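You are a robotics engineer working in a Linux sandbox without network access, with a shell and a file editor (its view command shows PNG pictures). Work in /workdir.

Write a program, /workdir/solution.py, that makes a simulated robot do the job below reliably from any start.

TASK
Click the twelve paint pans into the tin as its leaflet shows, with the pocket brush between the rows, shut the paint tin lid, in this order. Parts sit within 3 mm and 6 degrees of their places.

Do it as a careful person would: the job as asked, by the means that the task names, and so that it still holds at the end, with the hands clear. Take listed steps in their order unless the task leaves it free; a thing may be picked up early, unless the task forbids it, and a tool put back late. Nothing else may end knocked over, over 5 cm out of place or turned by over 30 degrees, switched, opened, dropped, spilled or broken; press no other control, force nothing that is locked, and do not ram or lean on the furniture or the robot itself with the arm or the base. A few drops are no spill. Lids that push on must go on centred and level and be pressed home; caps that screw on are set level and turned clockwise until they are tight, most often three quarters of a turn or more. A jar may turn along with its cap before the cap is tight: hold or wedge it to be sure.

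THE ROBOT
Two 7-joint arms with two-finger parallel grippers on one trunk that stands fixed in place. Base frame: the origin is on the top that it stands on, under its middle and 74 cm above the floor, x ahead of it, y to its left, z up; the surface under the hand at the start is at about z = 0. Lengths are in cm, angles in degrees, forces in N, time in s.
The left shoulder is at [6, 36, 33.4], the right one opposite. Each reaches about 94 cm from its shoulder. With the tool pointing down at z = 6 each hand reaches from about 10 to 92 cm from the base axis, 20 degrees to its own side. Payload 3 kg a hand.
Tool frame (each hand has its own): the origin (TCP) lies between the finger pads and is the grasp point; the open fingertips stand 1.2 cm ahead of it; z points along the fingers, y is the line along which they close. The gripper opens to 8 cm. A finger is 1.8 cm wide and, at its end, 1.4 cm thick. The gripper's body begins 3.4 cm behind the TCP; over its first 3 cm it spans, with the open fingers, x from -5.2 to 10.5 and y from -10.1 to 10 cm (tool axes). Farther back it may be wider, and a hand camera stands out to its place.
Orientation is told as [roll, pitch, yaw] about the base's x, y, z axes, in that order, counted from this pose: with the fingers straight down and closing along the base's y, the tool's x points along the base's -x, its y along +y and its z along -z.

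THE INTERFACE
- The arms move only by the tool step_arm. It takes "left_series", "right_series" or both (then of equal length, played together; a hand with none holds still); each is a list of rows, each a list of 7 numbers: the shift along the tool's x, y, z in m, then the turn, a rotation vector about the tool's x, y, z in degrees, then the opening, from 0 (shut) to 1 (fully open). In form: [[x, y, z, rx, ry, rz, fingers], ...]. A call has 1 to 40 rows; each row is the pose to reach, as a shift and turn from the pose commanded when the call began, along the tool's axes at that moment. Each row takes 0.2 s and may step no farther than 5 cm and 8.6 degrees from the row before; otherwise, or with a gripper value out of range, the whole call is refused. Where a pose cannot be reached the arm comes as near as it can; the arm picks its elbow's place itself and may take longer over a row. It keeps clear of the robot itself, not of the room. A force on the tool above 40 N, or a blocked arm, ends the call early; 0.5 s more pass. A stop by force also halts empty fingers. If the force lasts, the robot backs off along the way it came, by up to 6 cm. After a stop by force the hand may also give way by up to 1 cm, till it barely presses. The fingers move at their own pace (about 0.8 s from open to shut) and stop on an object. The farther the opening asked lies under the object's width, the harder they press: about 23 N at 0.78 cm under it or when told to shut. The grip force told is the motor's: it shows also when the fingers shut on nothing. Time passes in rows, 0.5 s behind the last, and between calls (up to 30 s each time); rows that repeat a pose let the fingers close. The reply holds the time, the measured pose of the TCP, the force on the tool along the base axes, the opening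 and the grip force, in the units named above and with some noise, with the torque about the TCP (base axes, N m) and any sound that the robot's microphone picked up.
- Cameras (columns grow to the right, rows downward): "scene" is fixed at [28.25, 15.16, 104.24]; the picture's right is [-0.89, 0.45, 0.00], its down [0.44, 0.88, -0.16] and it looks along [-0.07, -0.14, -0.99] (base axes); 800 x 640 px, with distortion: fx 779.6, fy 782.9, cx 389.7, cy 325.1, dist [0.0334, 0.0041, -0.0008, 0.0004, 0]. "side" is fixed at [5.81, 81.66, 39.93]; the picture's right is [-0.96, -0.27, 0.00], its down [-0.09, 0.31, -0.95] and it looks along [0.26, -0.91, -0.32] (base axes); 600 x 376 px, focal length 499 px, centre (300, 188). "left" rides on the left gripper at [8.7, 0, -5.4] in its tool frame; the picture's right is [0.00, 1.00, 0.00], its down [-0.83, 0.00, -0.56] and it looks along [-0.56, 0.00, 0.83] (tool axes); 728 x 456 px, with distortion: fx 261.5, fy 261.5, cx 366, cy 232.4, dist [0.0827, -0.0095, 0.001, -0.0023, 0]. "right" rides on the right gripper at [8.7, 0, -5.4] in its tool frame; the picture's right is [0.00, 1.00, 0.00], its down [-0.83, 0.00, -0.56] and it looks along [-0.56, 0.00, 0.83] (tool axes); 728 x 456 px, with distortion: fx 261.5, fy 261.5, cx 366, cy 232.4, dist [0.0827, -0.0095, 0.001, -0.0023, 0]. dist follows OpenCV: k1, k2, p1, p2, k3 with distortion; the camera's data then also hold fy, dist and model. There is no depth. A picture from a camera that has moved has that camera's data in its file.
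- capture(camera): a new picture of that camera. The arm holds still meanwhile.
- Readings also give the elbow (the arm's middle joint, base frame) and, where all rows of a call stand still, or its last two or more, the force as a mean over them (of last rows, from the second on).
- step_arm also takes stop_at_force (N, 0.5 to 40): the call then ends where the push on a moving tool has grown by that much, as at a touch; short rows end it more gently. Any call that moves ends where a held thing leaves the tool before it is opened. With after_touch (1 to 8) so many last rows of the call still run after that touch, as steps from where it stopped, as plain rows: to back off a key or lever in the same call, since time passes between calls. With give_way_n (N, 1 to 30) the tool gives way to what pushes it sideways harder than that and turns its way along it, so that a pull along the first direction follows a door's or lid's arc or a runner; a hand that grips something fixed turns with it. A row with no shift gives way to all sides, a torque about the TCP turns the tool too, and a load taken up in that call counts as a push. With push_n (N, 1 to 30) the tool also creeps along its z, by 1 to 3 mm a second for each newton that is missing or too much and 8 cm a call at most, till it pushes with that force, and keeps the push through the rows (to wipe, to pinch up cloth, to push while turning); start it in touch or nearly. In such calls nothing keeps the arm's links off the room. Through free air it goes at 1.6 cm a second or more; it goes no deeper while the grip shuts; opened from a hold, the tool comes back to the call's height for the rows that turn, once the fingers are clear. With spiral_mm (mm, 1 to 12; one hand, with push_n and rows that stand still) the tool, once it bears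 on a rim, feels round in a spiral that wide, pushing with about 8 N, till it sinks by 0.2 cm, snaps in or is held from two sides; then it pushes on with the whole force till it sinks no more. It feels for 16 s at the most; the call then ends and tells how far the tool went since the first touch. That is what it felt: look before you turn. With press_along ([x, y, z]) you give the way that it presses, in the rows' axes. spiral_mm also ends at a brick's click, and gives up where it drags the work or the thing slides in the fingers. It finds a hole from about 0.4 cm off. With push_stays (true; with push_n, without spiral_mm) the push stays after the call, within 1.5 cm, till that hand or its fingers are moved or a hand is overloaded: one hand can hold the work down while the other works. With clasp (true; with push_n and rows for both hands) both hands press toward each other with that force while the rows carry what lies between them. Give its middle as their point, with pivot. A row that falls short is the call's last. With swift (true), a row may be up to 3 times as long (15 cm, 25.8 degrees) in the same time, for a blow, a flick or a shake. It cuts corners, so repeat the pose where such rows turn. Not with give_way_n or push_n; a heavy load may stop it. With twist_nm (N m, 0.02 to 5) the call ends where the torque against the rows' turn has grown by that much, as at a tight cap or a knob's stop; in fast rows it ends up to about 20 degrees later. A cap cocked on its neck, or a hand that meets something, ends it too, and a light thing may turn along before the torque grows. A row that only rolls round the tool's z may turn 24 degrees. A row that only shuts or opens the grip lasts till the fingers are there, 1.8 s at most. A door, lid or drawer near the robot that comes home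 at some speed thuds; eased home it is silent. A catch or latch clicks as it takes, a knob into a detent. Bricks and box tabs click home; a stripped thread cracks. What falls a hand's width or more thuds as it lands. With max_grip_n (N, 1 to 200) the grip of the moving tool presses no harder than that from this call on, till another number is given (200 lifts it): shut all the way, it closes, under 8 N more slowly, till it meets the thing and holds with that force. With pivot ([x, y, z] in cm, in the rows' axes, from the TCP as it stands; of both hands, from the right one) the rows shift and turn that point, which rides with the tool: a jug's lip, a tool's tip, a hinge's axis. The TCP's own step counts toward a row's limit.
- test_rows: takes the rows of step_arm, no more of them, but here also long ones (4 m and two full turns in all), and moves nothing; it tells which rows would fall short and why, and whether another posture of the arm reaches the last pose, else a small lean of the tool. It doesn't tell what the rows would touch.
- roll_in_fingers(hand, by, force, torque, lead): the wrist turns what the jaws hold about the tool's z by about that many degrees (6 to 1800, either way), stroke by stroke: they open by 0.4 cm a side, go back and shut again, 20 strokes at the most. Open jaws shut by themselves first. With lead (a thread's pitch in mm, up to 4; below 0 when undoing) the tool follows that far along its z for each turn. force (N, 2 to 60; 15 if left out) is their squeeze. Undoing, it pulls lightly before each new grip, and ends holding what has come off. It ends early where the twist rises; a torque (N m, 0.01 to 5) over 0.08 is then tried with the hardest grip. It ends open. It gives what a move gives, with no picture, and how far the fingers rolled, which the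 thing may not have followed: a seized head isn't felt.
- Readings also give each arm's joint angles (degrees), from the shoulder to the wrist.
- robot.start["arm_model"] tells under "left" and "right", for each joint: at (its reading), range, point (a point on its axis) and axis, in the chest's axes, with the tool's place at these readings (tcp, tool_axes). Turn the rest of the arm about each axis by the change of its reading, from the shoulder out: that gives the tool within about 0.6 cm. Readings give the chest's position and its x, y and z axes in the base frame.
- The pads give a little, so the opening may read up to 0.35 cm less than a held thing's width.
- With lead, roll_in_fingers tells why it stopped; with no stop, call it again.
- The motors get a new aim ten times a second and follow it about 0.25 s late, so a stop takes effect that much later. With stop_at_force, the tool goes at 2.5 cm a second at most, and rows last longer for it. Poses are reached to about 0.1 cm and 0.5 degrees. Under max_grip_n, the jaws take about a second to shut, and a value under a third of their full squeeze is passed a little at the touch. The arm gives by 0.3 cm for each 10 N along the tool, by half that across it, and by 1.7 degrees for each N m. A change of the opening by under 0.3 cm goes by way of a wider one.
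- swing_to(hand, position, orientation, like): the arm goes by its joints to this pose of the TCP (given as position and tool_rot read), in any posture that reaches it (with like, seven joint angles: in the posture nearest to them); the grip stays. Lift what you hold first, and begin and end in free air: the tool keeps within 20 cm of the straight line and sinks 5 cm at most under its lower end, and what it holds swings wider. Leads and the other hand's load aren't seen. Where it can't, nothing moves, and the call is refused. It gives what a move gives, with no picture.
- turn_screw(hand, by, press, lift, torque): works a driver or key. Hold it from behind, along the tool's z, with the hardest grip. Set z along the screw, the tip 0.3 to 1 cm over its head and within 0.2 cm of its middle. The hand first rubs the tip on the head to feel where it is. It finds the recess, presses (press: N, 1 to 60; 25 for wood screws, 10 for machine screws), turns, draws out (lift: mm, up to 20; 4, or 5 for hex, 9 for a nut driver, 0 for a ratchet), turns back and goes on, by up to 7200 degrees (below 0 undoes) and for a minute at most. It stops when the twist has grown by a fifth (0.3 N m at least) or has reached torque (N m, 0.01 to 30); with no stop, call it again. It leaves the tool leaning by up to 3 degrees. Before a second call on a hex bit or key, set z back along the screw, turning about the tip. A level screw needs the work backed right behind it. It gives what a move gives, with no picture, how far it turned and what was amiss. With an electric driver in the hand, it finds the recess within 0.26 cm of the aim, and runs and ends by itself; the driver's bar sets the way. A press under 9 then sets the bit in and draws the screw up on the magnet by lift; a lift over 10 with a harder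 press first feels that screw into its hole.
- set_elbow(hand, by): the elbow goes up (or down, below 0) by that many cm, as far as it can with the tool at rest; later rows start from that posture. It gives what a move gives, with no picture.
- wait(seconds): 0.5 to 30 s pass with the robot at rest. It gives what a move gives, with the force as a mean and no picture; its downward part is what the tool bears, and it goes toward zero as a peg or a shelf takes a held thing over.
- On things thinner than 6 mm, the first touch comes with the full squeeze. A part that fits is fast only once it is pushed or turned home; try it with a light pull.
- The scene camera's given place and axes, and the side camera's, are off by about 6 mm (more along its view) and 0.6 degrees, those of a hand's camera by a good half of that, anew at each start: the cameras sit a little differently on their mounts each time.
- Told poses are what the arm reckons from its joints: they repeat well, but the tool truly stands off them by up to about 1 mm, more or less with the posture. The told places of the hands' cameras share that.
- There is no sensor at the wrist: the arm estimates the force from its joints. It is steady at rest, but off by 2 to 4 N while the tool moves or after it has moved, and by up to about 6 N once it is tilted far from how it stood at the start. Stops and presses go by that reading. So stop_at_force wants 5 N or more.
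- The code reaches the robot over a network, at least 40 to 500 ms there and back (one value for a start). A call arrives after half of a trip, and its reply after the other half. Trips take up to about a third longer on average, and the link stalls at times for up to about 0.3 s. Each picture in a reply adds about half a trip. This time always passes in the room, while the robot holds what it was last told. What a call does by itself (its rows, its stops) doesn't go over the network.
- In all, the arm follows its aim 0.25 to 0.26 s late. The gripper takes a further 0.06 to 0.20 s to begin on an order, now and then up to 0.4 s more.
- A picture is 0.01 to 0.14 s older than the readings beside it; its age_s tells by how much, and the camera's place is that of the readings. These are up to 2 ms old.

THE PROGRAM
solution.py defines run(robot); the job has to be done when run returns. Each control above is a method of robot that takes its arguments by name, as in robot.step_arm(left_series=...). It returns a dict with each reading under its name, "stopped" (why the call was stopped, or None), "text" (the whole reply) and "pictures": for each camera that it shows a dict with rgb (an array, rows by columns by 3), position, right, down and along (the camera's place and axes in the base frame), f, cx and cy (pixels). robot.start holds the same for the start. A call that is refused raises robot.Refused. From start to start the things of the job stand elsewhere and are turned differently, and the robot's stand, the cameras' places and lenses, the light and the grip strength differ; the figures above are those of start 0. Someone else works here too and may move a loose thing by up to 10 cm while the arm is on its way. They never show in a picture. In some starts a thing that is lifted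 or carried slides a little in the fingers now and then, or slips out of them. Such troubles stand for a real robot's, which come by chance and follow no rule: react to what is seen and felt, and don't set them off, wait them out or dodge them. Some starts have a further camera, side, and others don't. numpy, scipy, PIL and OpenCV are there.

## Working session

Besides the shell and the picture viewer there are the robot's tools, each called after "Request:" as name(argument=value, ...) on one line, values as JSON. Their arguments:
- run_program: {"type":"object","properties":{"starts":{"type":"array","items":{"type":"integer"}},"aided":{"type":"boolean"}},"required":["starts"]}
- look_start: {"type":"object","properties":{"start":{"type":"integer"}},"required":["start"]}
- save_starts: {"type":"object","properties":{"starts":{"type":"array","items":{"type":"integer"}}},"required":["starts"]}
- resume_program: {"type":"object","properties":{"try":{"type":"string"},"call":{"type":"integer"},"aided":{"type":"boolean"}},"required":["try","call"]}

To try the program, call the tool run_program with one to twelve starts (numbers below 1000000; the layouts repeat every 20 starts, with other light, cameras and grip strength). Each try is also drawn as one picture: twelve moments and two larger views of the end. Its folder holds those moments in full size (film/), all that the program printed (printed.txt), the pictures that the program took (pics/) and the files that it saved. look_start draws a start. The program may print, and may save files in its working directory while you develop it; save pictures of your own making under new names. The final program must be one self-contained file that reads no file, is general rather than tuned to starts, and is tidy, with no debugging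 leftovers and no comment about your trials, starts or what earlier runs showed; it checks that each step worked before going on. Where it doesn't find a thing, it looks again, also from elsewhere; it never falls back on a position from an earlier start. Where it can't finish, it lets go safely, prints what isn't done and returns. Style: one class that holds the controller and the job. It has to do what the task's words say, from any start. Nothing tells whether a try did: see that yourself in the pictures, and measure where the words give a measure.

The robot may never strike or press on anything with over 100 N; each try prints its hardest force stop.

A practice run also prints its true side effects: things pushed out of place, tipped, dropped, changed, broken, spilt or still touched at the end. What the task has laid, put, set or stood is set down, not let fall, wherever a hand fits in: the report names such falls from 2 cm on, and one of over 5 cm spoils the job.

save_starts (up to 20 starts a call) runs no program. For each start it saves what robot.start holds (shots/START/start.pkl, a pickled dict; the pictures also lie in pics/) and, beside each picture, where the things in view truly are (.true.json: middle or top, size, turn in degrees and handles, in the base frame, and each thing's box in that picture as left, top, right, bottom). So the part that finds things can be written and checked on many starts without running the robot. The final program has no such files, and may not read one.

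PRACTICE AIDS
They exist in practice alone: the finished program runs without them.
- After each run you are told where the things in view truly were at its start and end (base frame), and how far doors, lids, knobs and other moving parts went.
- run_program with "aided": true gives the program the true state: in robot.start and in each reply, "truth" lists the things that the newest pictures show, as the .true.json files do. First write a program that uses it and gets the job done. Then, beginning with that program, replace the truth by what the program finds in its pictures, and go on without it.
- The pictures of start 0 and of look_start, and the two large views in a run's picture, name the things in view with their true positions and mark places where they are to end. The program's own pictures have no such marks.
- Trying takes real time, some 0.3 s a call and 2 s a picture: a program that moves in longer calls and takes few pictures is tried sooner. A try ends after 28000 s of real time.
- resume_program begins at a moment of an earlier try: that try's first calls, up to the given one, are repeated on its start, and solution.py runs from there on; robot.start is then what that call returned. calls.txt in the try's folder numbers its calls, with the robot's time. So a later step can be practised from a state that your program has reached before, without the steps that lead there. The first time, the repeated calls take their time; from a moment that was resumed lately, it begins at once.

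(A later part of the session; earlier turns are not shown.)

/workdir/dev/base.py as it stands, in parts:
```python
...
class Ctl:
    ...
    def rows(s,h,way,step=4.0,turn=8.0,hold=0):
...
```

```bash
cd /workdir && for s in 103 107 112 118 7090 7177 7198; do d=$(ls -d runs/*_start$s | tail -1); echo "== $d"; cat $d/printed.txt | head -20; ls $d/pics | grep -v '^000' | sort -n | awk '{printf "%d:%s ", NR-1, $0}'; echo; done
```

```text
== runs/041_start103
#65 home_in failed blue [ 27.99 -23.01   1.35   0.     0.     1.63] [ 30.81 -21.82   1.35   0.     0.     6.81] [ 30.8 -21.8   1.4 -83.    0. ]
 #112 l [28.38, 2.07, 4.62] stopped in row 10 (left hand): the held thing left the tool; the commanded pose is now the measured one
#113 carry failed yellow [28.32  2.13  7.55  0.2  -0.2  -0.4 ] 0.0
#117 plan pan upside down left shift cost 0.0 [28. -2.  3.  0.  0. -7.] -> [ 25. -26.   2.   0.   0.  -0.] ways 2 z 4.5
 #125 l [25.98, -18.69, 4.65] stopped in row 10 (left hand): the held thing left the tool; the commanded pose is now the measured one
#126 carry failed pan upside down [ 25.98 -18.54   7.54   0.1    0.2   -2.2 ] 0.0
#130 plan pan upside down left shift cost 1.0 [ 28.  -7.   3.   0. -15.  -5.] -> [ 25. -26.   2.   0. -15. -30.] ways 2 z 4.7
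#134 home_in failed pan upside down [28.13 -7.69  1.92 -0.35 -0.32 -3.84] [28.13 -7.69  1.92 -0.35 -0.32 -3.84] [('yell', [27.6, -7.7, 2.2], -94.0, 178)]
#135 plan pan upside down left shift cost 2.9 [ 28.  -8.   3.   0. -28.  -4.] -> [ 25. -26.   3.   0. -28. -30.] ways 2 z 4.8
 #146 l [25.21, -25.38, 2.91] left hand out of reach, approached as far as the arm can: row 1 (row 1: the arm would meet the robot's body; short by 3.6 cm and 0.0 degrees)
#228 put orange r OK seen-exp [-0.31  0.02  0.2 ] ag 0.61 ('true-exp', array([ 0.09,  0.07, -0.25]), 'yaw -0 tilt 0')
#364 plan pan upside down left shift cost 0.0 [  25.  -25.    2.    0.  -28. -120.] -> [ 22. -21.   3.   0.  48. -30.] ways 2 z 4.8
#385 plan pan on its side left shift cost 0.0 [  22.  -21.    2.    0.    0. -209.] -> [  22.  -17.    2.    0.    0. -210.] ways 2 z 4.5
#402 plan pan on its side left shift cost 0.0 [ 23. -18.   3.   0. -28. -29.] -> [ 22. -21.   3.   0.  48. -30.] ways 2 z 4.8
#404 home_in failed pan on its side [ 22.62 -17.6    1.78   1.     3.18  61.06] None [('yell', [22.6, -17.6, 1.8], 151.0, 90)]
#408 plan pan on its side left shift cost 2.5 [ 23. -18.   3.   0. -28. -29.] -> [ 23. -21.   3.   0.  48. -30.] ways 2 z 4.8
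#443 put yellow l OK seen-exp [ 0.19  0.07 -0.3 ] ag 0.98 ('true-exp', array([0.17, 0.05, 0.05]), 'yaw 0 tilt 0')
#470 nudge brush 1 OK [ 25.5  -3.5   1.7 -90.    0. ]
 #479 l [23.17, -3.59, 4.74] heard: click
brush [ 25.6  -3.5   1.7 -90.    3. ]
0:011_right.json 1:011_right.png 2:019_right.json 3:019_right.png 4:023_right.json 5:023_right.png 6:026_right.json 7:026_right.png 8:032_right.json 9:032_right.png 10:047_left.json 11:047_left.png 12:051_left.json 13:051_left.png 14:054_left.json 15:054_left.png 16:060_left.json 17:060_left.png 18:063_left.json 19:063_left.png 20:067_left.json 21:067_left.png 22:070_left.json 23:070_left.png 24:074_left.json 25:074_left.png 26:077_left.json 27:077_left.png 28:080_left.json 29:080_left.png 30:083_left.json 31:083_left.png 32:086_left.json 33:086_left.png 34:092_left.json 35:092_left.png 36:106_left.json 37:106_left.png 38:108_left.json 39:108_left.png 40:114_left.json 41:114_left.png 42:127_left.json 43:127_left.png 44:130_left.json 45:130_left.png 46:139_left.json 47:139_left.png 48:142_left.json 49:142_left.png 50:144_left.json 51:144_left.png 52:154_left.json 53:154_left.png 54:157_left.json 55:157_left.png 56:159_left.json 57:159_left.png 58:162_left.json 59:162_left.png 60:165_left.json 61:165_left.png 62:176_left.json 63:176_left.png 64:180_left.json 65:180_left.png 66:182_left.json 67:182_left.png 68:187_left.json 69:187_left.png 70:201_left.json 71:201_left.png 72:203_left.json 73:203_left.png 74:208_left.json 75:208_left.png 76:227_right.json 77:227_right.png 78:229_right.json 79:229_right.png 80:235_right.json 81:235_right.png 82:246_right.json 83:246_right.png 84:248_right.json 85:248_right.png 86:253_right.json 87:253_right.png 88:266_right.json 89:266_right.png 90:268_right.json 91:268_right.png 92:274_right.json 93:274_right.png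 94:286_right.json 95:286_right.png 96:288_right.json 97:288_right.png 98:294_right.json 99:294_right.png 100:308_right.json 101:308_right.png 102:310_right.json 103:310_right.png 104:321_right.json 105:321_right.png 106:323_right.json 107:323_right.png 108:329_right.json 109:329_right.png 110:340_right.json 111:340_right.png 112:342_right.json 113:342_right.png 114:357_left.json 115:357_left.png 116:359_left.json 117:359_left.png 118:365_left.json 119:365_left.png 120:376_left.json 121:376_left.png 122:378_left.json 123:378_left.png 124:389_left.json 125:389_left.png 126:391_left.json 127:391_left.png 128:398_left.json 129:398_left.png 130:411_left.json 131:411_left.png 132:413_left.json 133:413_left.png 134:425_left.json 135:425_left.png 136:433_left.json 137:433_left.png 138:436_left.json 139:436_left.png 140:447_left.json 141:447_left.png 142:450_left.json 143:450_left.png 144:454_left.json 145:454_left.png 146:457_left.json 147:457_left.png 148:459_left.json 149:459_left.png 150:469_left.json 151:469_left.png 152:474_left.json 153:474_left.png 154:476_left.json 155:476_left.png 156:482_left.json 157:482_left.png 158:494_left.json 159:494_left.png 160:498_left.json 161:498_left.png 162:500_left.json 163:500_left.png 164:505_left.json 165:505_left.png 166:515_left.json 167:515_left.png 168:522_left.json 169:522_left.png 
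== runs/041_start107
#210 put yellow l OK seen-exp [-0.18  0.02 -0.2 ] ag 0.61 ('true-exp', array([-0.16, -0.03, -0.04]), 'yaw -0 tilt 0')
#343 nudge brush 1 OK [ 30.5  -3.5   1.7 -90.    0. ]
 #352 l [28.13, -3.57, 4.69] heard: click
brush [ 30.5  -3.5   1.7 -90.    0. ]
The tin is filled and shut.
calls 361 t 494.9
0:011_right.json 1:011_right.png 2:020_right.json 3:020_right.png 4:024_right.json 5:024_right.png 6:027_right.json 7:027_right.png 8:032_right.json 9:032_right.png 10:047_left.json 11:047_left.png 12:050_left.json 13:050_left.png 14:054_left.json 15:054_left.png 16:059_left.json 17:059_left.png 18:063_left.json 19:063_left.png 20:066_left.json 21:066_left.png 22:070_left.json 23:070_left.png 24:073_left.json 25:073_left.png 26:077_left.json 27:077_left.png 28:079_left.json 29:079_left.png 30:085_left.json 31:085_left.png 32:099_left.json 33:099_left.png 34:101_left.json 35:101_left.png 36:108_left.json 37:108_left.png 38:119_left.json 39:119_left.png 40:121_left.json 41:121_left.png 42:127_left.json 43:127_left.png 44:141_left.json 45:141_left.png 46:143_left.json 47:143_left.png 48:149_left.json 49:149_left.png 50:160_left.json 51:160_left.png 52:162_left.json 53:162_left.png 54:168_left.json 55:168_left.png 56:179_left.json 57:179_left.png 58:181_left.json 59:181_left.png 60:187_left.json 61:187_left.png 62:200_left.json 63:200_left.png 64:202_left.json 65:202_left.png 66:208_left.json 67:208_left.png 68:224_left.json 69:224_left.png 70:226_left.json 71:226_left.png 72:233_left.json 73:233_left.png 74:255_right.json 75:255_right.png 76:257_right.json 77:257_right.png 78:262_right.json 79:262_right.png 80:273_right.json 81:273_right.png 82:275_right.json 83:275_right.png 84:280_right.json 85:280_right.png 86:291_right.json 87:291_right.png 88:293_right.json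 89:293_right.png 90:299_right.json 91:299_right.png 92:326_left.json 93:326_left.png 94:328_left.json 95:328_left.png 96:340_left.json 97:340_left.png 98:342_left.json 99:342_left.png 100:348_left.json 101:348_left.png 102:360_left.json 103:360_left.png 104:363_left.json 105:363_left.png 106:366_left.json 107:366_left.png 108:371_left.json 109:371_left.png 110:380_left.json 111:380_left.png 112:388_left.json 113:388_left.png 
== runs/041_start112
#209 put yellow l OK seen-exp [-0.13  0.01 -0.16] ag 0.64 ('true-exp', array([-0.05, -0.  , -0.03]), 'yaw 0 tilt 0')
#342 nudge brush 1 OK [ 30.5  -3.5   1.7 -90.    0. ]
 #351 l [27.97, -3.38, 4.69] heard: click
brush [ 30.5  -3.5   1.7 -90.    3. ]
The tin is filled and shut.
calls 360 t 527.1
0:011_right.json 1:011_right.png 2:020_right.json 3:020_right.png 4:023_right.json 5:023_right.png 6:027_right.json 7:027_right.png 8:032_right.json 9:032_right.png 10:047_left.json 11:047_left.png 12:050_left.json 13:050_left.png 14:054_left.json 15:054_left.png 16:060_left.json 17:060_left.png 18:063_left.json 19:063_left.png 20:067_left.json 21:067_left.png 22:070_left.json 23:070_left.png 24:074_left.json 25:074_left.png 26:077_left.json 27:077_left.png 28:080_left.json 29:080_left.png 30:086_left.json 31:086_left.png 32:099_left.json 33:099_left.png 34:101_left.json 35:101_left.png 36:107_left.json 37:107_left.png 38:120_left.json 39:120_left.png 40:123_left.json 41:123_left.png 42:128_left.json 43:128_left.png 44:142_left.json 45:142_left.png 46:144_left.json 47:144_left.png 48:150_left.json 49:150_left.png 50:163_left.json 51:163_left.png 52:166_left.json 53:166_left.png 54:171_left.json 55:171_left.png 56:184_left.json 57:184_left.png 58:187_left.json 59:187_left.png 60:192_left.json 61:192_left.png 62:203_left.json 63:203_left.png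 64:205_left.json 65:205_left.png 66:211_left.json 67:211_left.png 68:225_left.json 69:225_left.png 70:228_left.json 71:228_left.png 72:234_left.json 73:234_left.png 74:254_right.json 75:254_right.png 76:256_right.json 77:256_right.png 78:262_right.json 79:262_right.png 80:272_right.json 81:272_right.png 82:274_right.json 83:274_right.png 84:280_right.json 85:280_right.png 86:291_right.json 87:291_right.png 88:293_right.json 89:293_right.png 90:299_right.json 91:299_right.png 92:325_left.json 93:325_left.png 94:327_left.json 95:327_left.png 96:339_left.json 97:339_left.png 98:341_left.json 99:341_left.png 100:346_left.json 101:346_left.png 102:359_left.json 103:359_left.png 104:362_left.json 105:362_left.png 106:364_left.json 107:364_left.png 108:369_left.json 109:369_left.png 110:380_left.json 111:380_left.png 112:387_left.json 113:387_left.png 
== runs/041_start118
#79 put grey l OK seen-exp [-0.12 -0.    0.02] ag 0.18 ('true-exp', array([-0.09, -0.01,  0.02]), 'yaw 0 tilt 0')
#118 put yellow l OK seen-exp [ 0.13 -0.02  0.3 ] ag 0.70 ('true-exp', array([0.08, 0.03, 0.04]), 'yaw 0 tilt 0')
#195 put pink r OK seen-exp [-0.28  0.09  0.05] ag 0.70 ('true-exp', array([-0.02,  0.01, -0.24]), 'yaw 0 tilt 0')
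#200 home_in failed purple [20.52 15.    1.43  1.24 -0.78 -7.67] [25.66 17.64  1.35  0.    0.   -0.18] [ 25.6  17.6   1.4 -90.    0. ]
#204 home_in failed purple [25.66 17.64  1.35  0.    0.   -0.18] [28.53 18.94  1.35  0.    0.   -1.67] [ 28.5  18.9   1.4 -92.    0. ]
#246 put blue l OK seen-exp [ 0.13 -0.03  0.32] ag 0.66 ('true-exp', array([0.11, 0.03, 0.06]), 'yaw -0 tilt 0')
#331 put black r OK seen-exp [0.03 0.03 0.1 ] ag 0.77 ('true-exp', array([-0.  , -0.03,  0.13]), 'yaw 0 tilt 0')
#358 nudge brush 1 OK [ 25.5   1.4   1.7 -90.    0. ]
 #370 l [23.16, 1.53, 4.73] heard: click
brush [ 25.6   1.4   1.7 -90.    3. ]
The tin is filled and shut.
calls 379 t 549.1
0:011_right.json 1:011_right.png 2:019_right.json 3:019_right.png 4:023_right.json 5:023_right.png 6:026_right.json 7:026_right.png 8:031_right.json 9:031_right.png 10:046_left.json 11:046_left.png 12:049_left.json 13:049_left.png 14:053_left.json 15:053_left.png 16:058_left.json 17:058_left.png 18:062_left.json 19:062_left.png 20:065_left.json 21:065_left.png 22:069_left.json 23:069_left.png 24:072_left.json 25:072_left.png 26:076_left.json 27:076_left.png 28:078_left.json 29:078_left.png 30:084_left.json 31:084_left.png 32:100_left.json 33:100_left.png 34:102_left.json 35:102_left.png 36:108_left.json 37:108_left.png 38:124_left.json 39:124_left.png 40:126_left.json 41:126_left.png 42:133_left.json 43:133_left.png 44:149_right.json 45:149_right.png 46:151_right.json 47:151_right.png 48:157_right.json 49:157_right.png 50:171_right.json 51:171_right.png 52:173_right.json 53:173_right.png 54:178_right.json 55:178_right.png 56:190_right.json 57:190_right.png 58:193_right.json 59:193_right.png 60:198_right.json 61:198_right.png 62:209_right.json 63:209_right.png 64:211_right.json 65:211_right.png 66:217_right.json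 67:217_right.png 68:230_right.json 69:230_right.png 70:232_right.json 71:232_right.png 72:236_right.json 73:236_right.png 74:241_right.json 75:241_right.png 76:243_right.json 77:243_right.png 78:248_right.json 79:248_right.png 80:266_left.json 81:266_left.png 82:268_left.json 83:268_left.png 84:274_left.json 85:274_left.png 86:285_left.json 87:285_left.png 88:287_left.json 89:287_left.png 90:293_left.json 91:293_left.png 92:304_left.json 93:304_left.png 94:306_left.json 95:306_left.png 96:319_left.json 97:319_left.png 98:321_left.json 99:321_left.png 100:326_left.json 101:326_left.png 102:340_left.json 103:340_left.png 104:342_left.json 105:342_left.png 106:358_right.json 107:358_right.png 108:360_right.json 109:360_right.png 110:365_right.json 111:365_right.png 112:376_right.json 113:376_right.png 114:379_right.json 115:379_right.png 116:381_right.json 117:381_right.png 118:386_right.json 119:386_right.png 120:397_right.json 121:397_right.png 122:404_right.json 123:404_right.png 
== runs/043_start7090
The tin is filled and shut.
0:011_right.json 1:011_right.png 2:020_right.json 3:020_right.png 4:023_right.json 5:023_right.png 6:027_right.json 7:027_right.png 8:033_right.json 9:033_right.png 10:048_left.json 11:048_left.png 12:052_left.json 13:052_left.png 14:055_left.json 15:055_left.png 16:061_left.json 17:061_left.png 18:065_left.json 19:065_left.png 20:068_left.json 21:068_left.png 22:072_left.json 23:072_left.png 24:075_left.json 25:075_left.png 26:079_left.json 27:079_left.png 28:082_left.json 29:082_left.png 30:088_left.json 31:088_left.png 32:102_left.json 33:102_left.png 34:104_left.json 35:104_left.png 36:110_left.json 37:110_left.png 38:124_left.json 39:124_left.png 40:126_left.json 41:126_left.png 42:132_left.json 43:132_left.png 44:146_left.json 45:146_left.png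 46:148_left.json 47:148_left.png 48:154_left.json 49:154_left.png 50:169_left.json 51:169_left.png 52:171_left.json 53:171_left.png 54:177_left.json 55:177_left.png 56:189_left.json 57:189_left.png 58:191_left.json 59:191_left.png 60:197_left.json 61:197_left.png 62:209_left.json 63:209_left.png 64:211_left.json 65:211_left.png 66:217_left.json 67:217_left.png 68:233_left.json 69:233_left.png 70:235_left.json 71:235_left.png 72:242_left.json 73:242_left.png 74:258_left.json 75:258_left.png 76:260_left.json 77:260_left.png 78:269_left.json 79:269_left.png 80:278_left.json 81:278_left.png 82:280_left.json 83:280_left.png 84:286_left.json 85:286_left.png 86:306_right.json 87:306_right.png 88:308_right.json 89:308_right.png 90:313_right.json 91:313_right.png 92:326_right.json 93:326_right.png 94:328_right.json 95:328_right.png 96:333_right.json 97:333_right.png 98:375_left.json 99:375_left.png 100:377_left.json 101:377_left.png 102:389_left.json 103:389_left.png 104:391_left.json 105:391_left.png 106:396_left.json 107:396_left.png 108:408_left.json 109:408_left.png 110:411_left.json 111:411_left.png 112:413_left.json 113:413_left.png 114:418_left.json 115:418_left.png 116:429_left.json 117:429_left.png 118:436_left.json 119:436_left.png 
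== runs/043_start7177
The tin is filled and shut.
0:011_right.json 1:011_right.png 2:019_right.json 3:019_right.png 4:023_right.json 5:023_right.png 6:026_right.json 7:026_right.png 8:032_right.json 9:032_right.png 10:047_left.json 11:047_left.png 12:050_left.json 13:050_left.png 14:054_left.json 15:054_left.png 16:059_left.json 17:059_left.png 18:063_left.json 19:063_left.png 20:066_left.json 21:066_left.png 22:070_left.json 23:070_left.png 24:073_left.json 25:073_left.png 26:077_left.json 27:077_left.png 28:079_left.json 29:079_left.png 30:085_left.json 31:085_left.png 32:100_left.json 33:100_left.png 34:102_left.json 35:102_left.png 36:108_left.json 37:108_left.png 38:120_left.json 39:120_left.png 40:122_left.json 41:122_left.png 42:128_left.json 43:128_left.png 44:140_left.json 45:140_left.png 46:142_left.json 47:142_left.png 48:148_left.json 49:148_left.png 50:161_left.json 51:161_left.png 52:164_left.json 53:164_left.png 54:169_left.json 55:169_left.png 56:182_left.json 57:182_left.png 58:184_left.json 59:184_left.png 60:187_left.json 61:187_left.png 62:190_left.json 63:190_left.png 64:192_left.json 65:192_left.png 66:198_left.json 67:198_left.png 68:211_left.json 69:211_left.png 70:213_left.json 71:213_left.png 72:219_left.json 73:219_left.png 74:231_left.json 75:231_left.png 76:233_left.json 77:233_left.png 78:240_left.json 79:240_left.png 80:255_left.json 81:255_left.png 82:257_left.json 83:257_left.png 84:263_left.json 85:263_left.png 86:281_right.json 87:281_right.png 88:283_right.json 89:283_right.png 90:288_right.json 91:288_right.png 92:300_right.json 93:300_right.png 94:302_right.json 95:302_right.png 96:307_right.json 97:307_right.png 98:320_right.json 99:320_right.png 100:322_right.json 101:322_right.png 102:328_right.json 103:328_right.png 104:339_right.json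 105:339_right.png 106:342_right.json 107:342_right.png 108:344_right.json 109:344_right.png 110:350_right.json 111:350_right.png 112:358_right.json 113:358_right.png 114:366_right.json 115:366_right.png 
== runs/043_start7198
The tin is filled and shut.
0:011_right.json 1:011_right.png 2:019_right.json 3:019_right.png 4:023_right.json 5:023_right.png 6:026_right.json 7:026_right.png 8:031_right.json 9:031_right.png 10:046_left.json 11:046_left.png 12:049_left.json 13:049_left.png 14:053_left.json 15:053_left.png 16:058_left.json 17:058_left.png 18:061_left.json 19:061_left.png 20:065_left.json 21:065_left.png 22:068_left.json 23:068_left.png 24:072_left.json 25:072_left.png 26:075_left.json 27:075_left.png 28:078_left.json 29:078_left.png 30:084_left.json 31:084_left.png 32:099_left.json 33:099_left.png 34:101_left.json 35:101_left.png 36:107_left.json 37:107_left.png 38:123_left.json 39:123_left.png 40:125_left.json 41:125_left.png 42:132_left.json 43:132_left.png 44:151_right.json 45:151_right.png 46:153_right.json 47:153_right.png 48:158_right.json 49:158_right.png 50:172_right.json 51:172_right.png 52:174_right.json 53:174_right.png 54:179_right.json 55:179_right.png 56:190_right.json 57:190_right.png 58:192_right.json 59:192_right.png 60:198_right.json 61:198_right.png 62:209_right.json 63:209_right.png 64:211_right.json 65:211_right.png 66:217_right.json 67:217_right.png 68:229_right.json 69:229_right.png 70:232_right.json 71:232_right.png 72:237_right.json 73:237_right.png 74:252_left.json 75:252_left.png 76:255_left.json 77:255_left.png 78:260_left.json 79:260_left.png 80:273_left.json 81:273_left.png 82:275_left.json 83:275_left.png 84:280_left.json 85:280_left.png 86:291_left.json 87:291_left.png 88:293_left.json 89:293_left.png 90:298_left.json 91:298_left.png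 92:312_left.json 93:312_left.png 94:314_left.json 95:314_left.png 96:331_right.json 97:331_right.png 98:333_right.json 99:333_right.png 100:338_right.json 101:338_right.png 102:349_right.json 103:349_right.png 104:352_right.json 105:352_right.png 106:355_right.json 107:355_right.png 108:358_right.json 109:358_right.png 110:360_right.json 111:360_right.png 112:366_right.json 113:366_right.png 114:374_right.json 115:374_right.png 116:382_right.json 117:382_right.png 118:385_right.json 119:385_right.png 120:388_right.json 121:388_right.png 
```

```bash
cd /workdir && ls runs | tail -52 | tr '\n' ' '; echo; for s in 103 107 112 118 7090 7177 7198; do for d in $(ls -d runs/*_start$s | grep -v '/041_'); do echo "== $d: $(cat $d/printed.txt | head -3 | tr '\n' ' ')"; ls $d/pics | grep png | grep -v '^000' | sort -n | awk -F'[_.]' '{printf "%d%s ", $1, substr($2,1,1)}'; echo; done; done; head -30 runs/043_start7090/calls.txt | cut -c1-200
```

```text
037_start64 037_start67 037_start69 038_start62 039_start100 039_start101 039_start102 039_start103 039_start104 039_start105 039_start106 039_start107 039_start108 039_start109 040_start110 040_start111 040_start112 040_start113 040_start114 040_start115 040_start116 040_start117 040_start118 040_start119 041_start102 041_start103 041_start107 041_start112 041_start118 041_start119 042_start200 042_start223 042_start245 042_start269 042_start273 042_start298 042_start316 042_start328 042_start342 042_start366 042_start391 042_start419 043_start7001 043_start7022 043_start7044 043_start7067 043_start7090 043_start7112 043_start7134 043_start7155 043_start7177 043_start7198 
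== runs/039_start103: The tin is filled and shut. 
11r 19r 23r 26r 32r 47l 50l 54l 59l 63l 66l 70l 73l 77l 79l 85l 99l 101l 108l 121l 124l 130l 141l 143l 149l 162l 165l 170l 184l 196l 198l 204l 223r 225r 230r 241r 243r 249r 260r 262r 267r 280r 282r 287r 301r 303r 314r 316r 323r 333r 336r 352l 354l 359l 372l 375l 378l 380l 385l 395l 402l 
== runs/039_start107: The tin is filled and shut. 
11r 20r 24r 27r 32r 47l 50l 54l 59l 63l 66l 70l 73l 77l 79l 85l 99l 101l 108l 119l 121l 127l 140l 142l 148l 159l 161l 170l 173l 176l 181l 195l 197l 202l 219l 221l 228l 247r 250r 255r 267r 269r 274r 287r 289r 295r 314l 316l 329l 331l 338l 362l 365l 376l 378l 384l 394l 398l 400l 405l 415l 423l 
== runs/040_start112: The tin is filled and shut. 
11r 20r 23r 27r 32r 47l 50l 54l 59l 63l 66l 70l 73l 77l 80l 86l 98l 100l 106l 118l 120l 126l 139l 141l 145l 147l 153l 164l 166l 172l 183l 185l 191l 205l 207l 214l 234r 236r 241r 254r 256r 265r 269r 271r 278r 296l 298l 311l 313l 320l 342l 344l 356l 358l 363l 378r 380r 391r 393r 402r 406r 408r 414r 427r 430r 432r 437r 448r 455r 
== runs/040_start118: The tin is filled and shut. 
11r 19r 23r 26r 31r 46l 49l 53l 58l 61l 65l 68l 72l 75l 79l 84l 86l 93l 108l 110l 121l 125l 127l 140l 142l 148l 161l 163l 169l 180l 182l 188l 200l 202l 209l 224r 226r 232r 243r 245r 250r 261r 263r 268r 281r 283r 288r 300r 302r 308r 319r 321r 334r 336r 343r 353r 355r 384l 386l 397l 399l 404l 417l 420l 422l 428l 438l 445l 
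== runs/043_start7090: The tin is filled and shut. 
11r 20r 23r 27r 33r 48l 52l 55l 61l 65l 68l 72l 75l 79l 82l 88l 102l 104l 110l 124l 126l 132l 146l 148l 154l 169l 171l 177l 189l 191l 197l 209l 211l 217l 233l 235l 242l 258l 260l 269l 278l 280l 286l 306r 308r 313r 326r 328r 333r 375l 377l 389l 391l 396l 408l 411l 413l 418l 429l 436l 
== runs/043_start7177: The tin is filled and shut. 
11r 19r 23r 26r 32r 47l 50l 54l 59l 63l 66l 70l 73l 77l 79l 85l 100l 102l 108l 120l 122l 128l 140l 142l 148l 161l 164l 169l 182l 184l 187l 190l 192l 198l 211l 213l 219l 231l 233l 240l 255l 257l 263l 281r 283r 288r 300r 302r 307r 320r 322r 328r 339r 342r 344r 350r 358r 366r 
== runs/043_start7198: The tin is filled and shut. 
11r 19r 23r 26r 31r 46l 49l 53l 58l 61l 65l 68l 72l 75l 78l 84l 99l 101l 107l 123l 125l 132l 151r 153r 158r 172r 174r 179r 190r 192r 198r 209r 211r 217r 229r 232r 237r 252l 255l 260l 273l 275l 280l 291l 293l 298l 312l 314l 331r 333r 338r 349r 352r 355r 358r 360r 366r 374r 382r 385r 388r 
1 1.1 s step_arm
2 5.4 s step_arm
3 6.5 s set_elbow
4 7.5 s step_arm
5 9.8 s step_arm
6 10.8 s set_elbow
7 11.1 s test_rows
8 15.1 s step_arm
9 15.3 s capture
10 15.8 s test_rows
11 19.0 s step_arm
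12 21.4 s step_arm
13 22.4 s step_arm
14 22.7 s test_rows
15 25.1 s step_arm
16 25.4 s capture
17 25.8 s test_rows
18 29.9 s step_arm
19 30.2 s capture
20 30.7 s test_rows
21 34.5 s step_arm
22 34.7 s capture
23 35.3 s test_rows
24 40.1 s step_arm
25 42.5 s step_arm
26 42.8 s capture
27 44.1 s step_arm
28 49.0 s step_arm
29 50.0 s step_arm
30 51.1 s set_elbow
```

```bash
cd /workdir && cat > /tmp/sh.py <<'E'
import sys,glob,cv2,numpy as np
out=sys.argv[1]; rows=[]
for a in sys.argv[2:]:
    d,ns=a.split(':'); ims=[]
    for n in ns.split(','):
        f=glob.glob(f'runs/{d}/pics/{int(n):03d}_*.png')[0]
        im=cv2.resize(cv2.imread(f)[0:456,64:664],(420,319),interpolation=cv2.INTER_AREA)
        cv2.putText(im,d[9:]+' '+f.split('/')[-1][:5],(4,18),0,0.6,(0,0,255),2); ims.append(im)
    while len(ims)<4: ims.append(ims[0]*0)
    rows.append(np.hstack(ims))
cv2.imwrite(out,np.vstack(rows))
E
python /tmp/sh.py /tmp/a1.png 039_start103:170,184,196,198 039_start103:301,303,314,316 039_start107:161,170,173,176 039_start107:314,316,329,331
python /tmp/sh.py /tmp/a2.png 040_start112:254,256,265,269 040_start112:296,298,311,313 040_start112:391,393,402,406 040_start112:378,380,391,393
python /tmp/sh.py /tmp/a3.png 040_start118:108,110,121,125 040_start118:319,321,334,336 043_start7090:258,260,269,278 043_start7198:312,314,331,333
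```

```text
(no output)
```

View /tmp/a1.png

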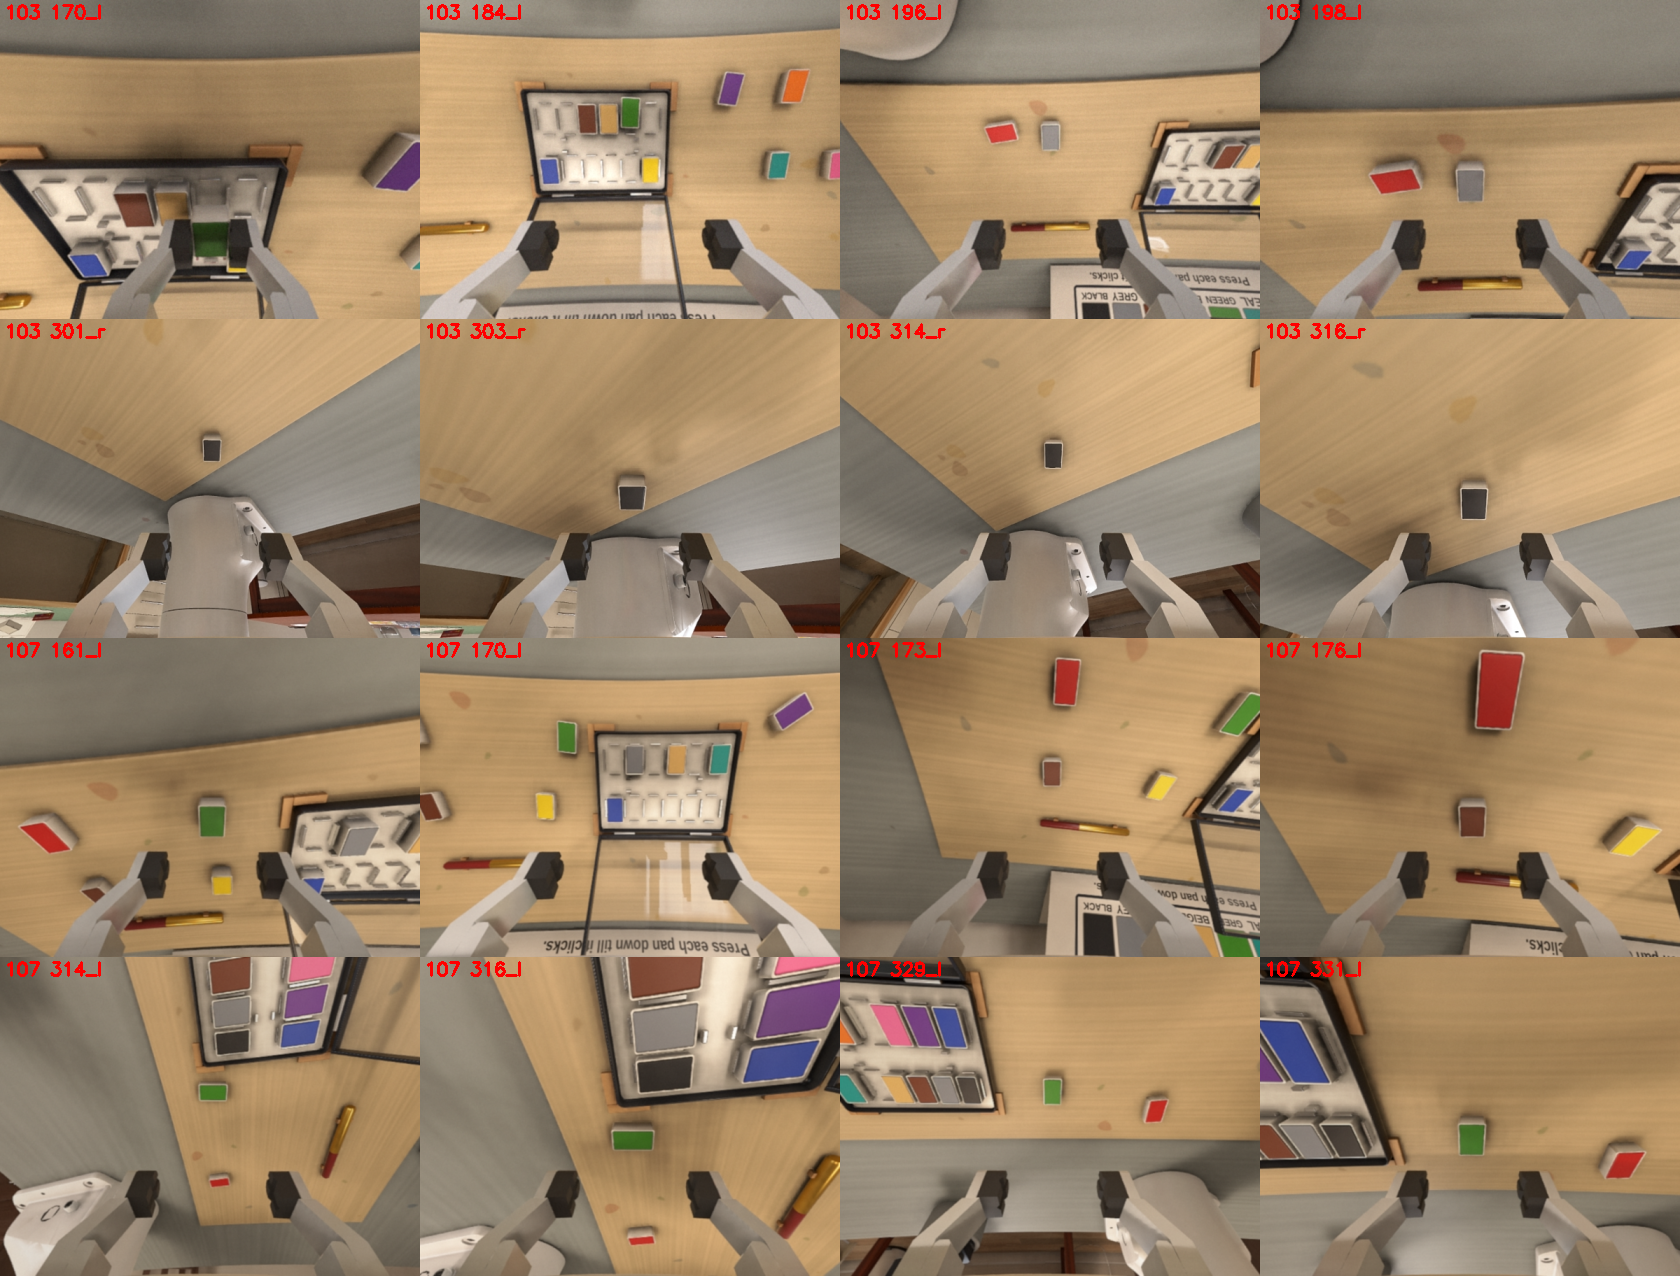

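View /tmp/a2.png

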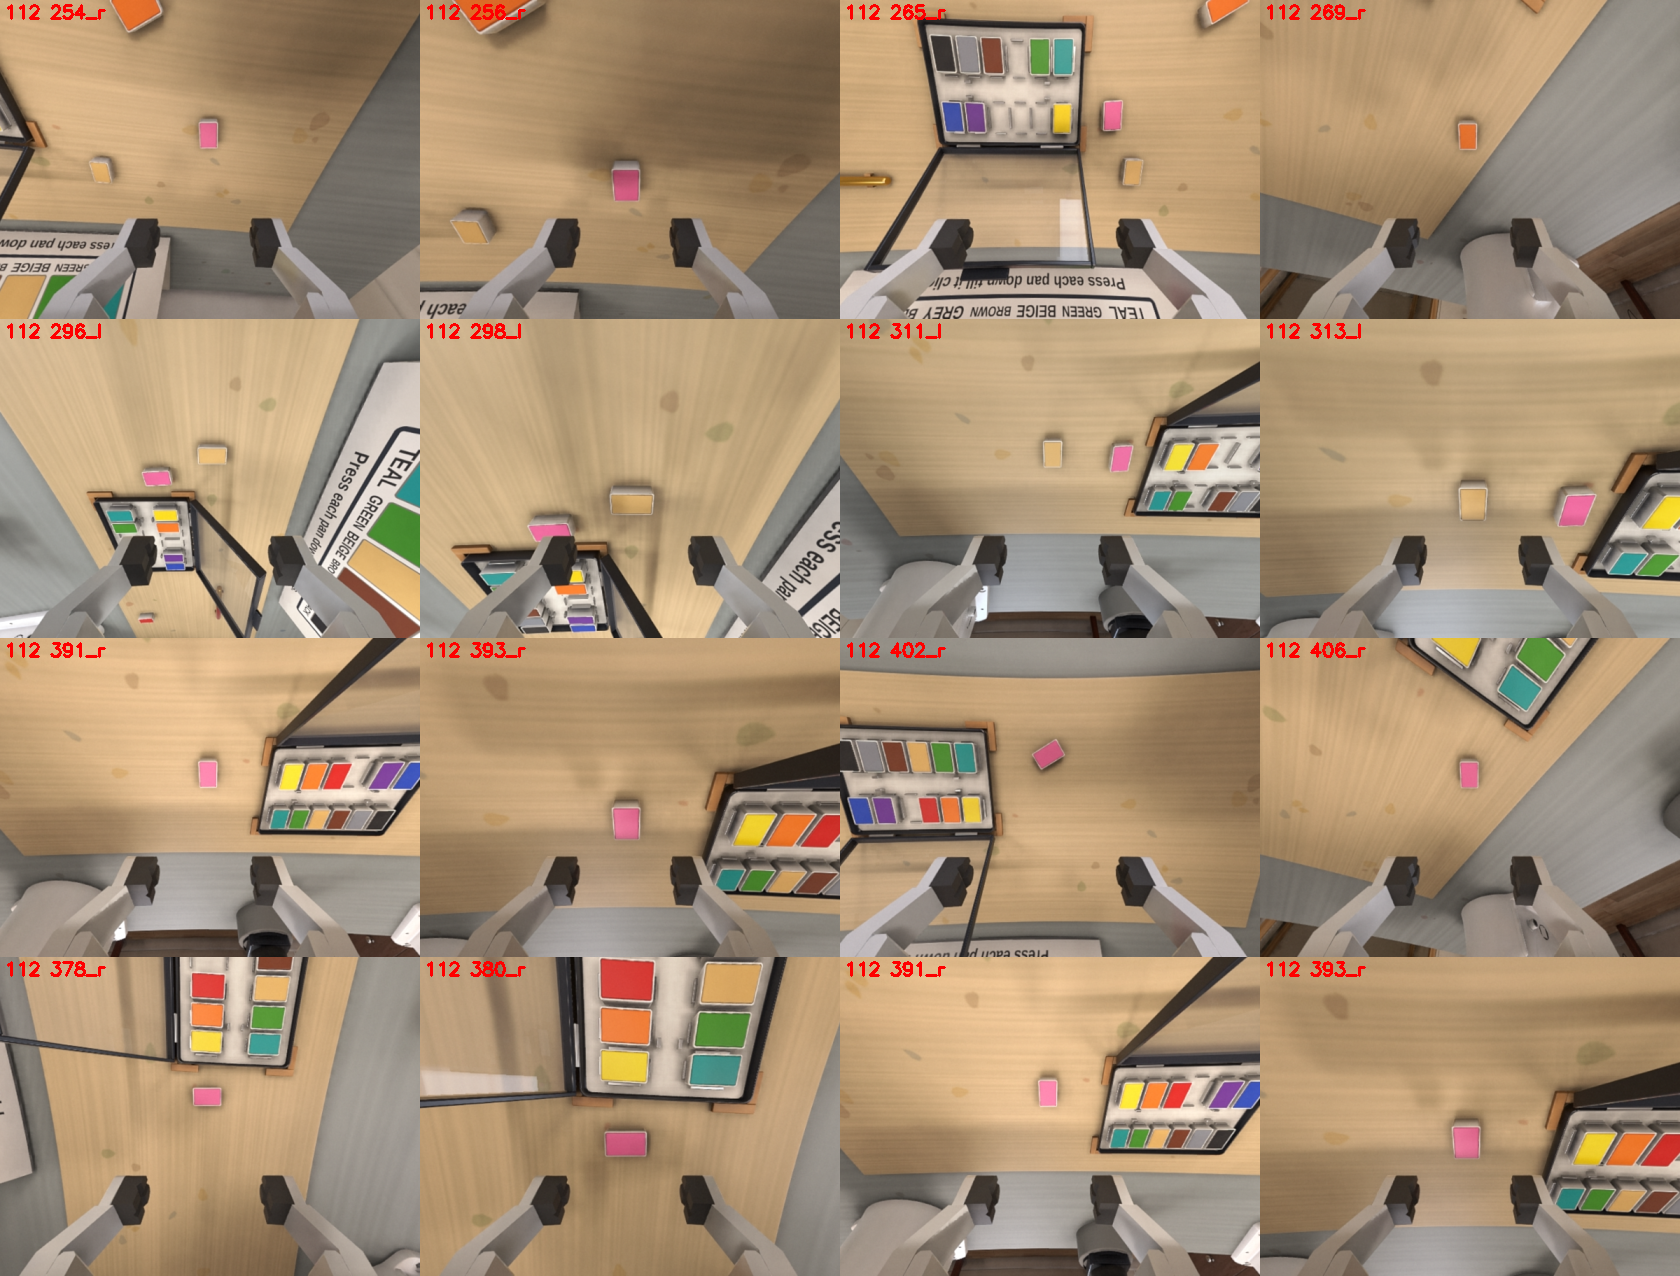

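View /tmp/a3.png

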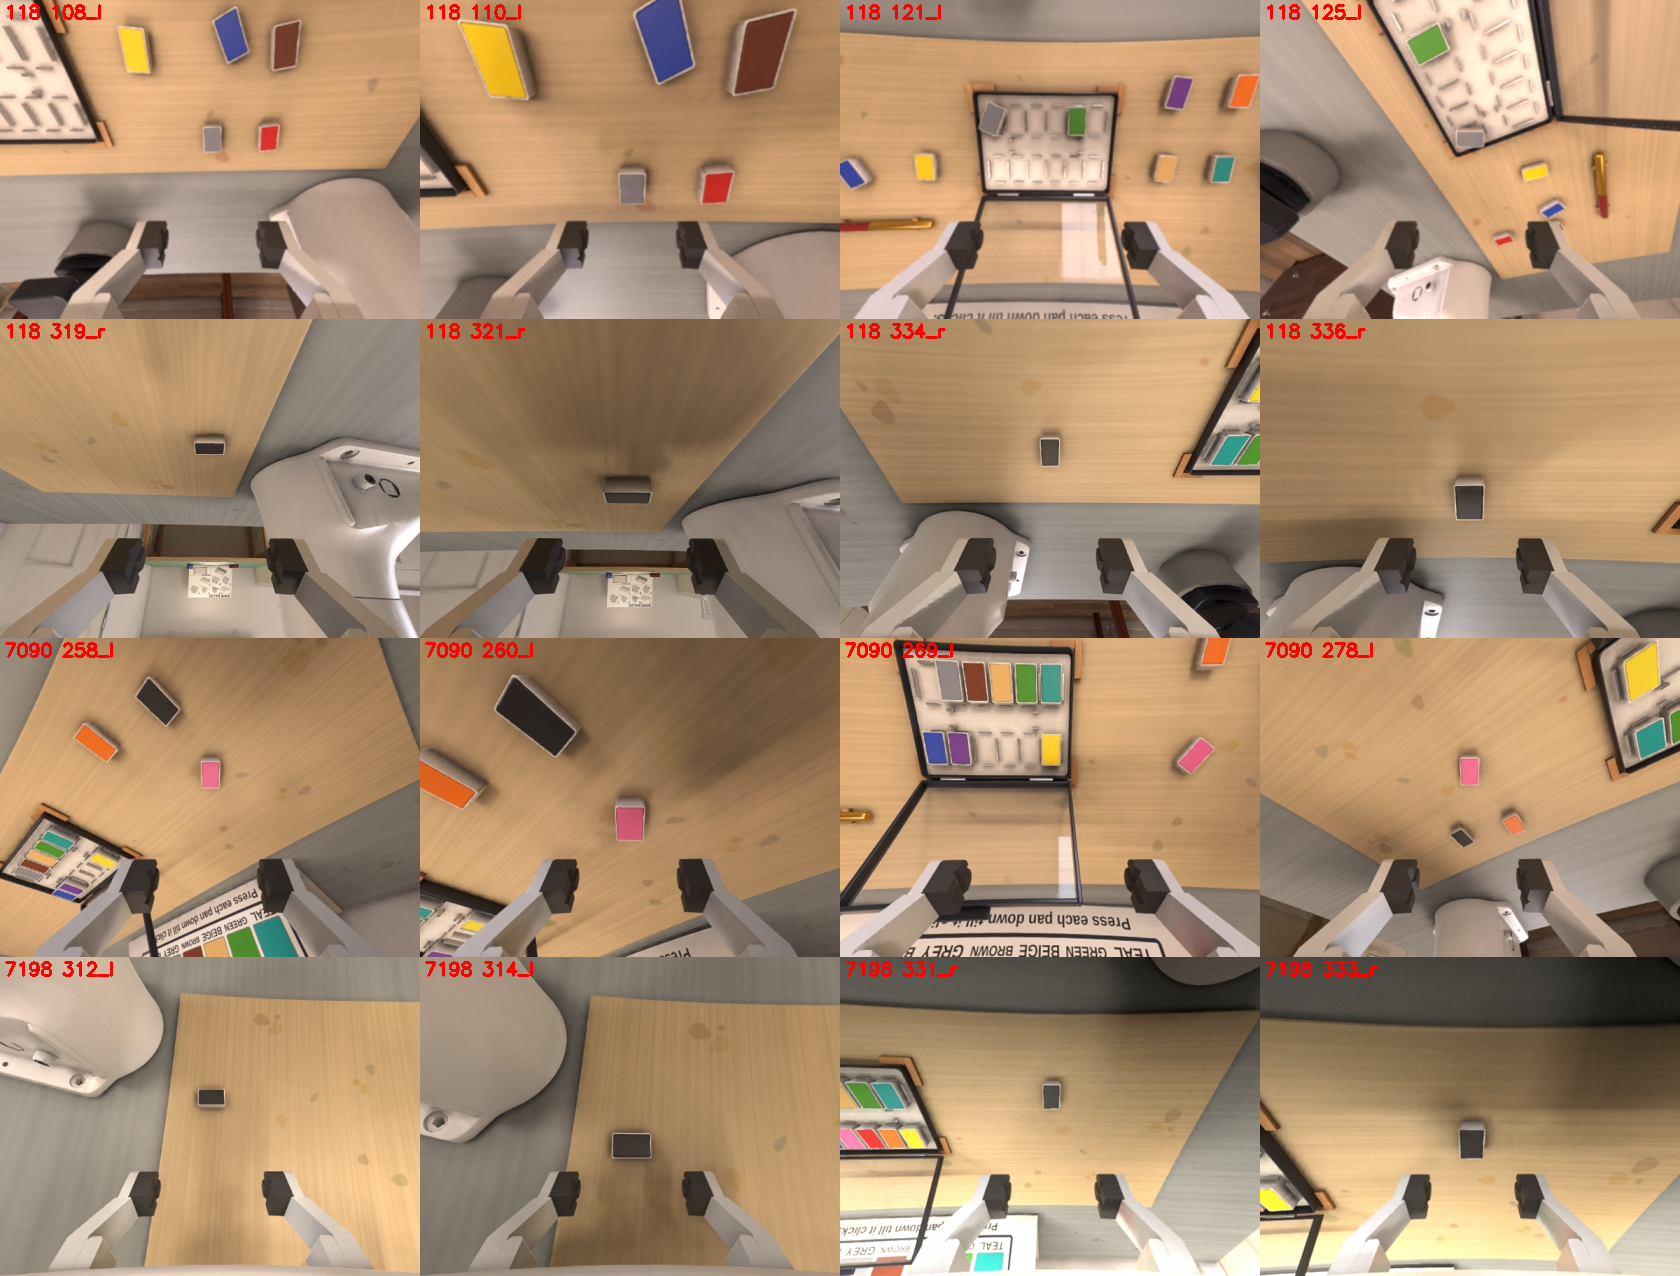

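```bash
cd /workdir && p(){ echo "== $1"; sed -n "$2p" runs/$1/calls.txt | cut -c1-120 | tr '\n' ';'; echo; }; p 039_start103 165,186; p 039_start107 159,172; p 040_start112 254,270; p 040_start112 391,407; p 040_start118 108,126; p 043_start7090 258,280; p 043_start7198 349,390; ls runs/043_start7090
```

```text
== 039_start103
165 231.4 s test_rows;166 234.1 s step_arm;167 234.3 s capture;168 235.8 s step_arm;169 236.0 s capture;170 237.7 s step_arm;171 239.3 s step_arm;172 240.8 s step_arm;173 243.3 s step_arm;174 243.5 s capture;175 244.5 s step_arm;176 246.0 s step_arm;177 246.9 s step_arm;178 247.8 s step_arm;179 249.1 s step_arm;180 250.0 s step_arm;181 251.9 s step_arm;182 254.2 s step_arm;183 255.1 s step_arm;184 256.6 s step_arm;185 262.0 s step_arm;186 263.3 s step_arm;
== 039_start107
159 209.2 s step_arm;160 210.1 s step_arm;161 211.6 s step_arm;162 213.9 s step_arm;163 214.7 s step_arm;164 215.0 s test_rows;165 218.0 s step_arm;166 218.2 s capture;167 219.6 s step_arm;168 219.8 s capture;169 221.4 s step_arm;170 223.0 s step_arm;171 224.2 s step_arm;172 226.9 s step_arm;
== 040_start112
254 367.7 s test_rows;255 368.0 s test_rows;256 368.2 s test_rows;257 369.1 s test_rows;258 374.4 s step_arm;259 374.6 s capture;260 376.3 s step_arm;261 376.5 s capture;262 378.2 s step_arm;263 379.9 s step_arm;264 381.4 s step_arm;265 383.2 s step_arm;266 387.5 s step_arm;267 389.4 s step_arm;268 390.4 s step_arm;269 390.6 s test_rows;270 390.9 s test_rows;
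== 040_start112
391 578.3 s step_arm;392 578.5 s capture;393 579.6 s step_arm;394 582.3 s step_arm;395 583.3 s step_arm;396 584.2 s step_arm;397 585.5 s step_arm;398 586.5 s step_arm;399 587.4 s step_arm;400 587.6 s test_rows;401 591.9 s step_arm;402 592.1 s capture;403 592.8 s test_rows;404 595.9 s step_arm;405 599.2 s step_arm;406 600.1 s step_arm;407 600.4 s test_rows;
== 040_start118
108 156.8 s step_arm;109 158.2 s step_arm;110 160.0 s step_arm;111 163.9 s step_arm;112 165.1 s step_arm;113 166.7 s step_arm;114 166.8 s test_rows;115 172.2 s step_arm;116 173.5 s step_arm;117 173.6 s capture;118 175.1 s step_arm;119 175.3 s capture;120 176.8 s step_arm;121 178.4 s step_arm;122 179.8 s step_arm;123 182.2 s step_arm;124 182.3 s capture;125 183.2 s step_arm;126 184.6 s step_arm;
== 043_start7090
258 372.0 s test_rows;259 372.3 s test_rows;260 373.7 s step_arm;261 378.6 s step_arm;262 380.0 s set_elbow;263 380.2 s test_rows;264 385.4 s step_arm;265 386.8 s step_arm;266 387.1 s capture;267 388.8 s step_arm;268 389.1 s capture;269 390.9 s step_arm;270 392.7 s step_arm;271 394.2 s step_arm;272 398.0 s step_arm;273 398.3 s capture;274 399.5 s step_arm;275 401.1 s step_arm;276 402.1 s step_arm;277 403.1 s step_arm;278 404.4 s step_arm;279 405.4 s step_arm;280 406.8 s step_arm;
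== 043_start7198
349 476.9 s step_arm;350 477.8 s set_elbow;351 477.9 s test_rows;352 478.1 s test_rows;353 483.2 s step_arm;354 485.7 s step_arm;355 492.2 s step_arm;356 496.9 s step_arm;357 498.1 s step_arm;358 498.2 s test_rows;359 503.0 s step_arm;360 506.8 s step_arm;361 507.6 s step_arm;362 508.8 s step_arm;363 514.2 s step_arm;364 515.0 s step_arm;365 515.9 s set_elbow;
calls.txt
film
film.png
pics
printed.txt
solution.py
```

```bash
cd /workdir && python /tmp/sh.py /tmp/a4.png 043_start7198:349,352,355,358 043_start7198:360,366,374,382 043_start7198:385,388 043_start7177:182,184,187,190 && tail -25 runs/043_start7198/calls.txt | tr '\n' ';'
```

```text
341 467.5 s capture;342 467.9 s test_rows;343 469.3 s step_arm;344 469.4 s capture;345 469.7 s test_rows;346 471.3 s step_arm;347 471.4 s capture;348 472.3 s step_arm;349 476.9 s step_arm;350 477.8 s set_elbow;351 477.9 s test_rows;352 478.1 s test_rows;353 483.2 s step_arm;354 485.7 s step_arm;355 492.2 s step_arm;356 496.9 s step_arm;357 498.1 s step_arm;358 498.2 s test_rows;359 503.0 s step_arm;360 506.8 s step_arm;361 507.6 s step_arm;362 508.8 s step_arm;363 514.2 s step_arm;364 515.0 s step_arm;365 515.9 s set_elbow;
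```

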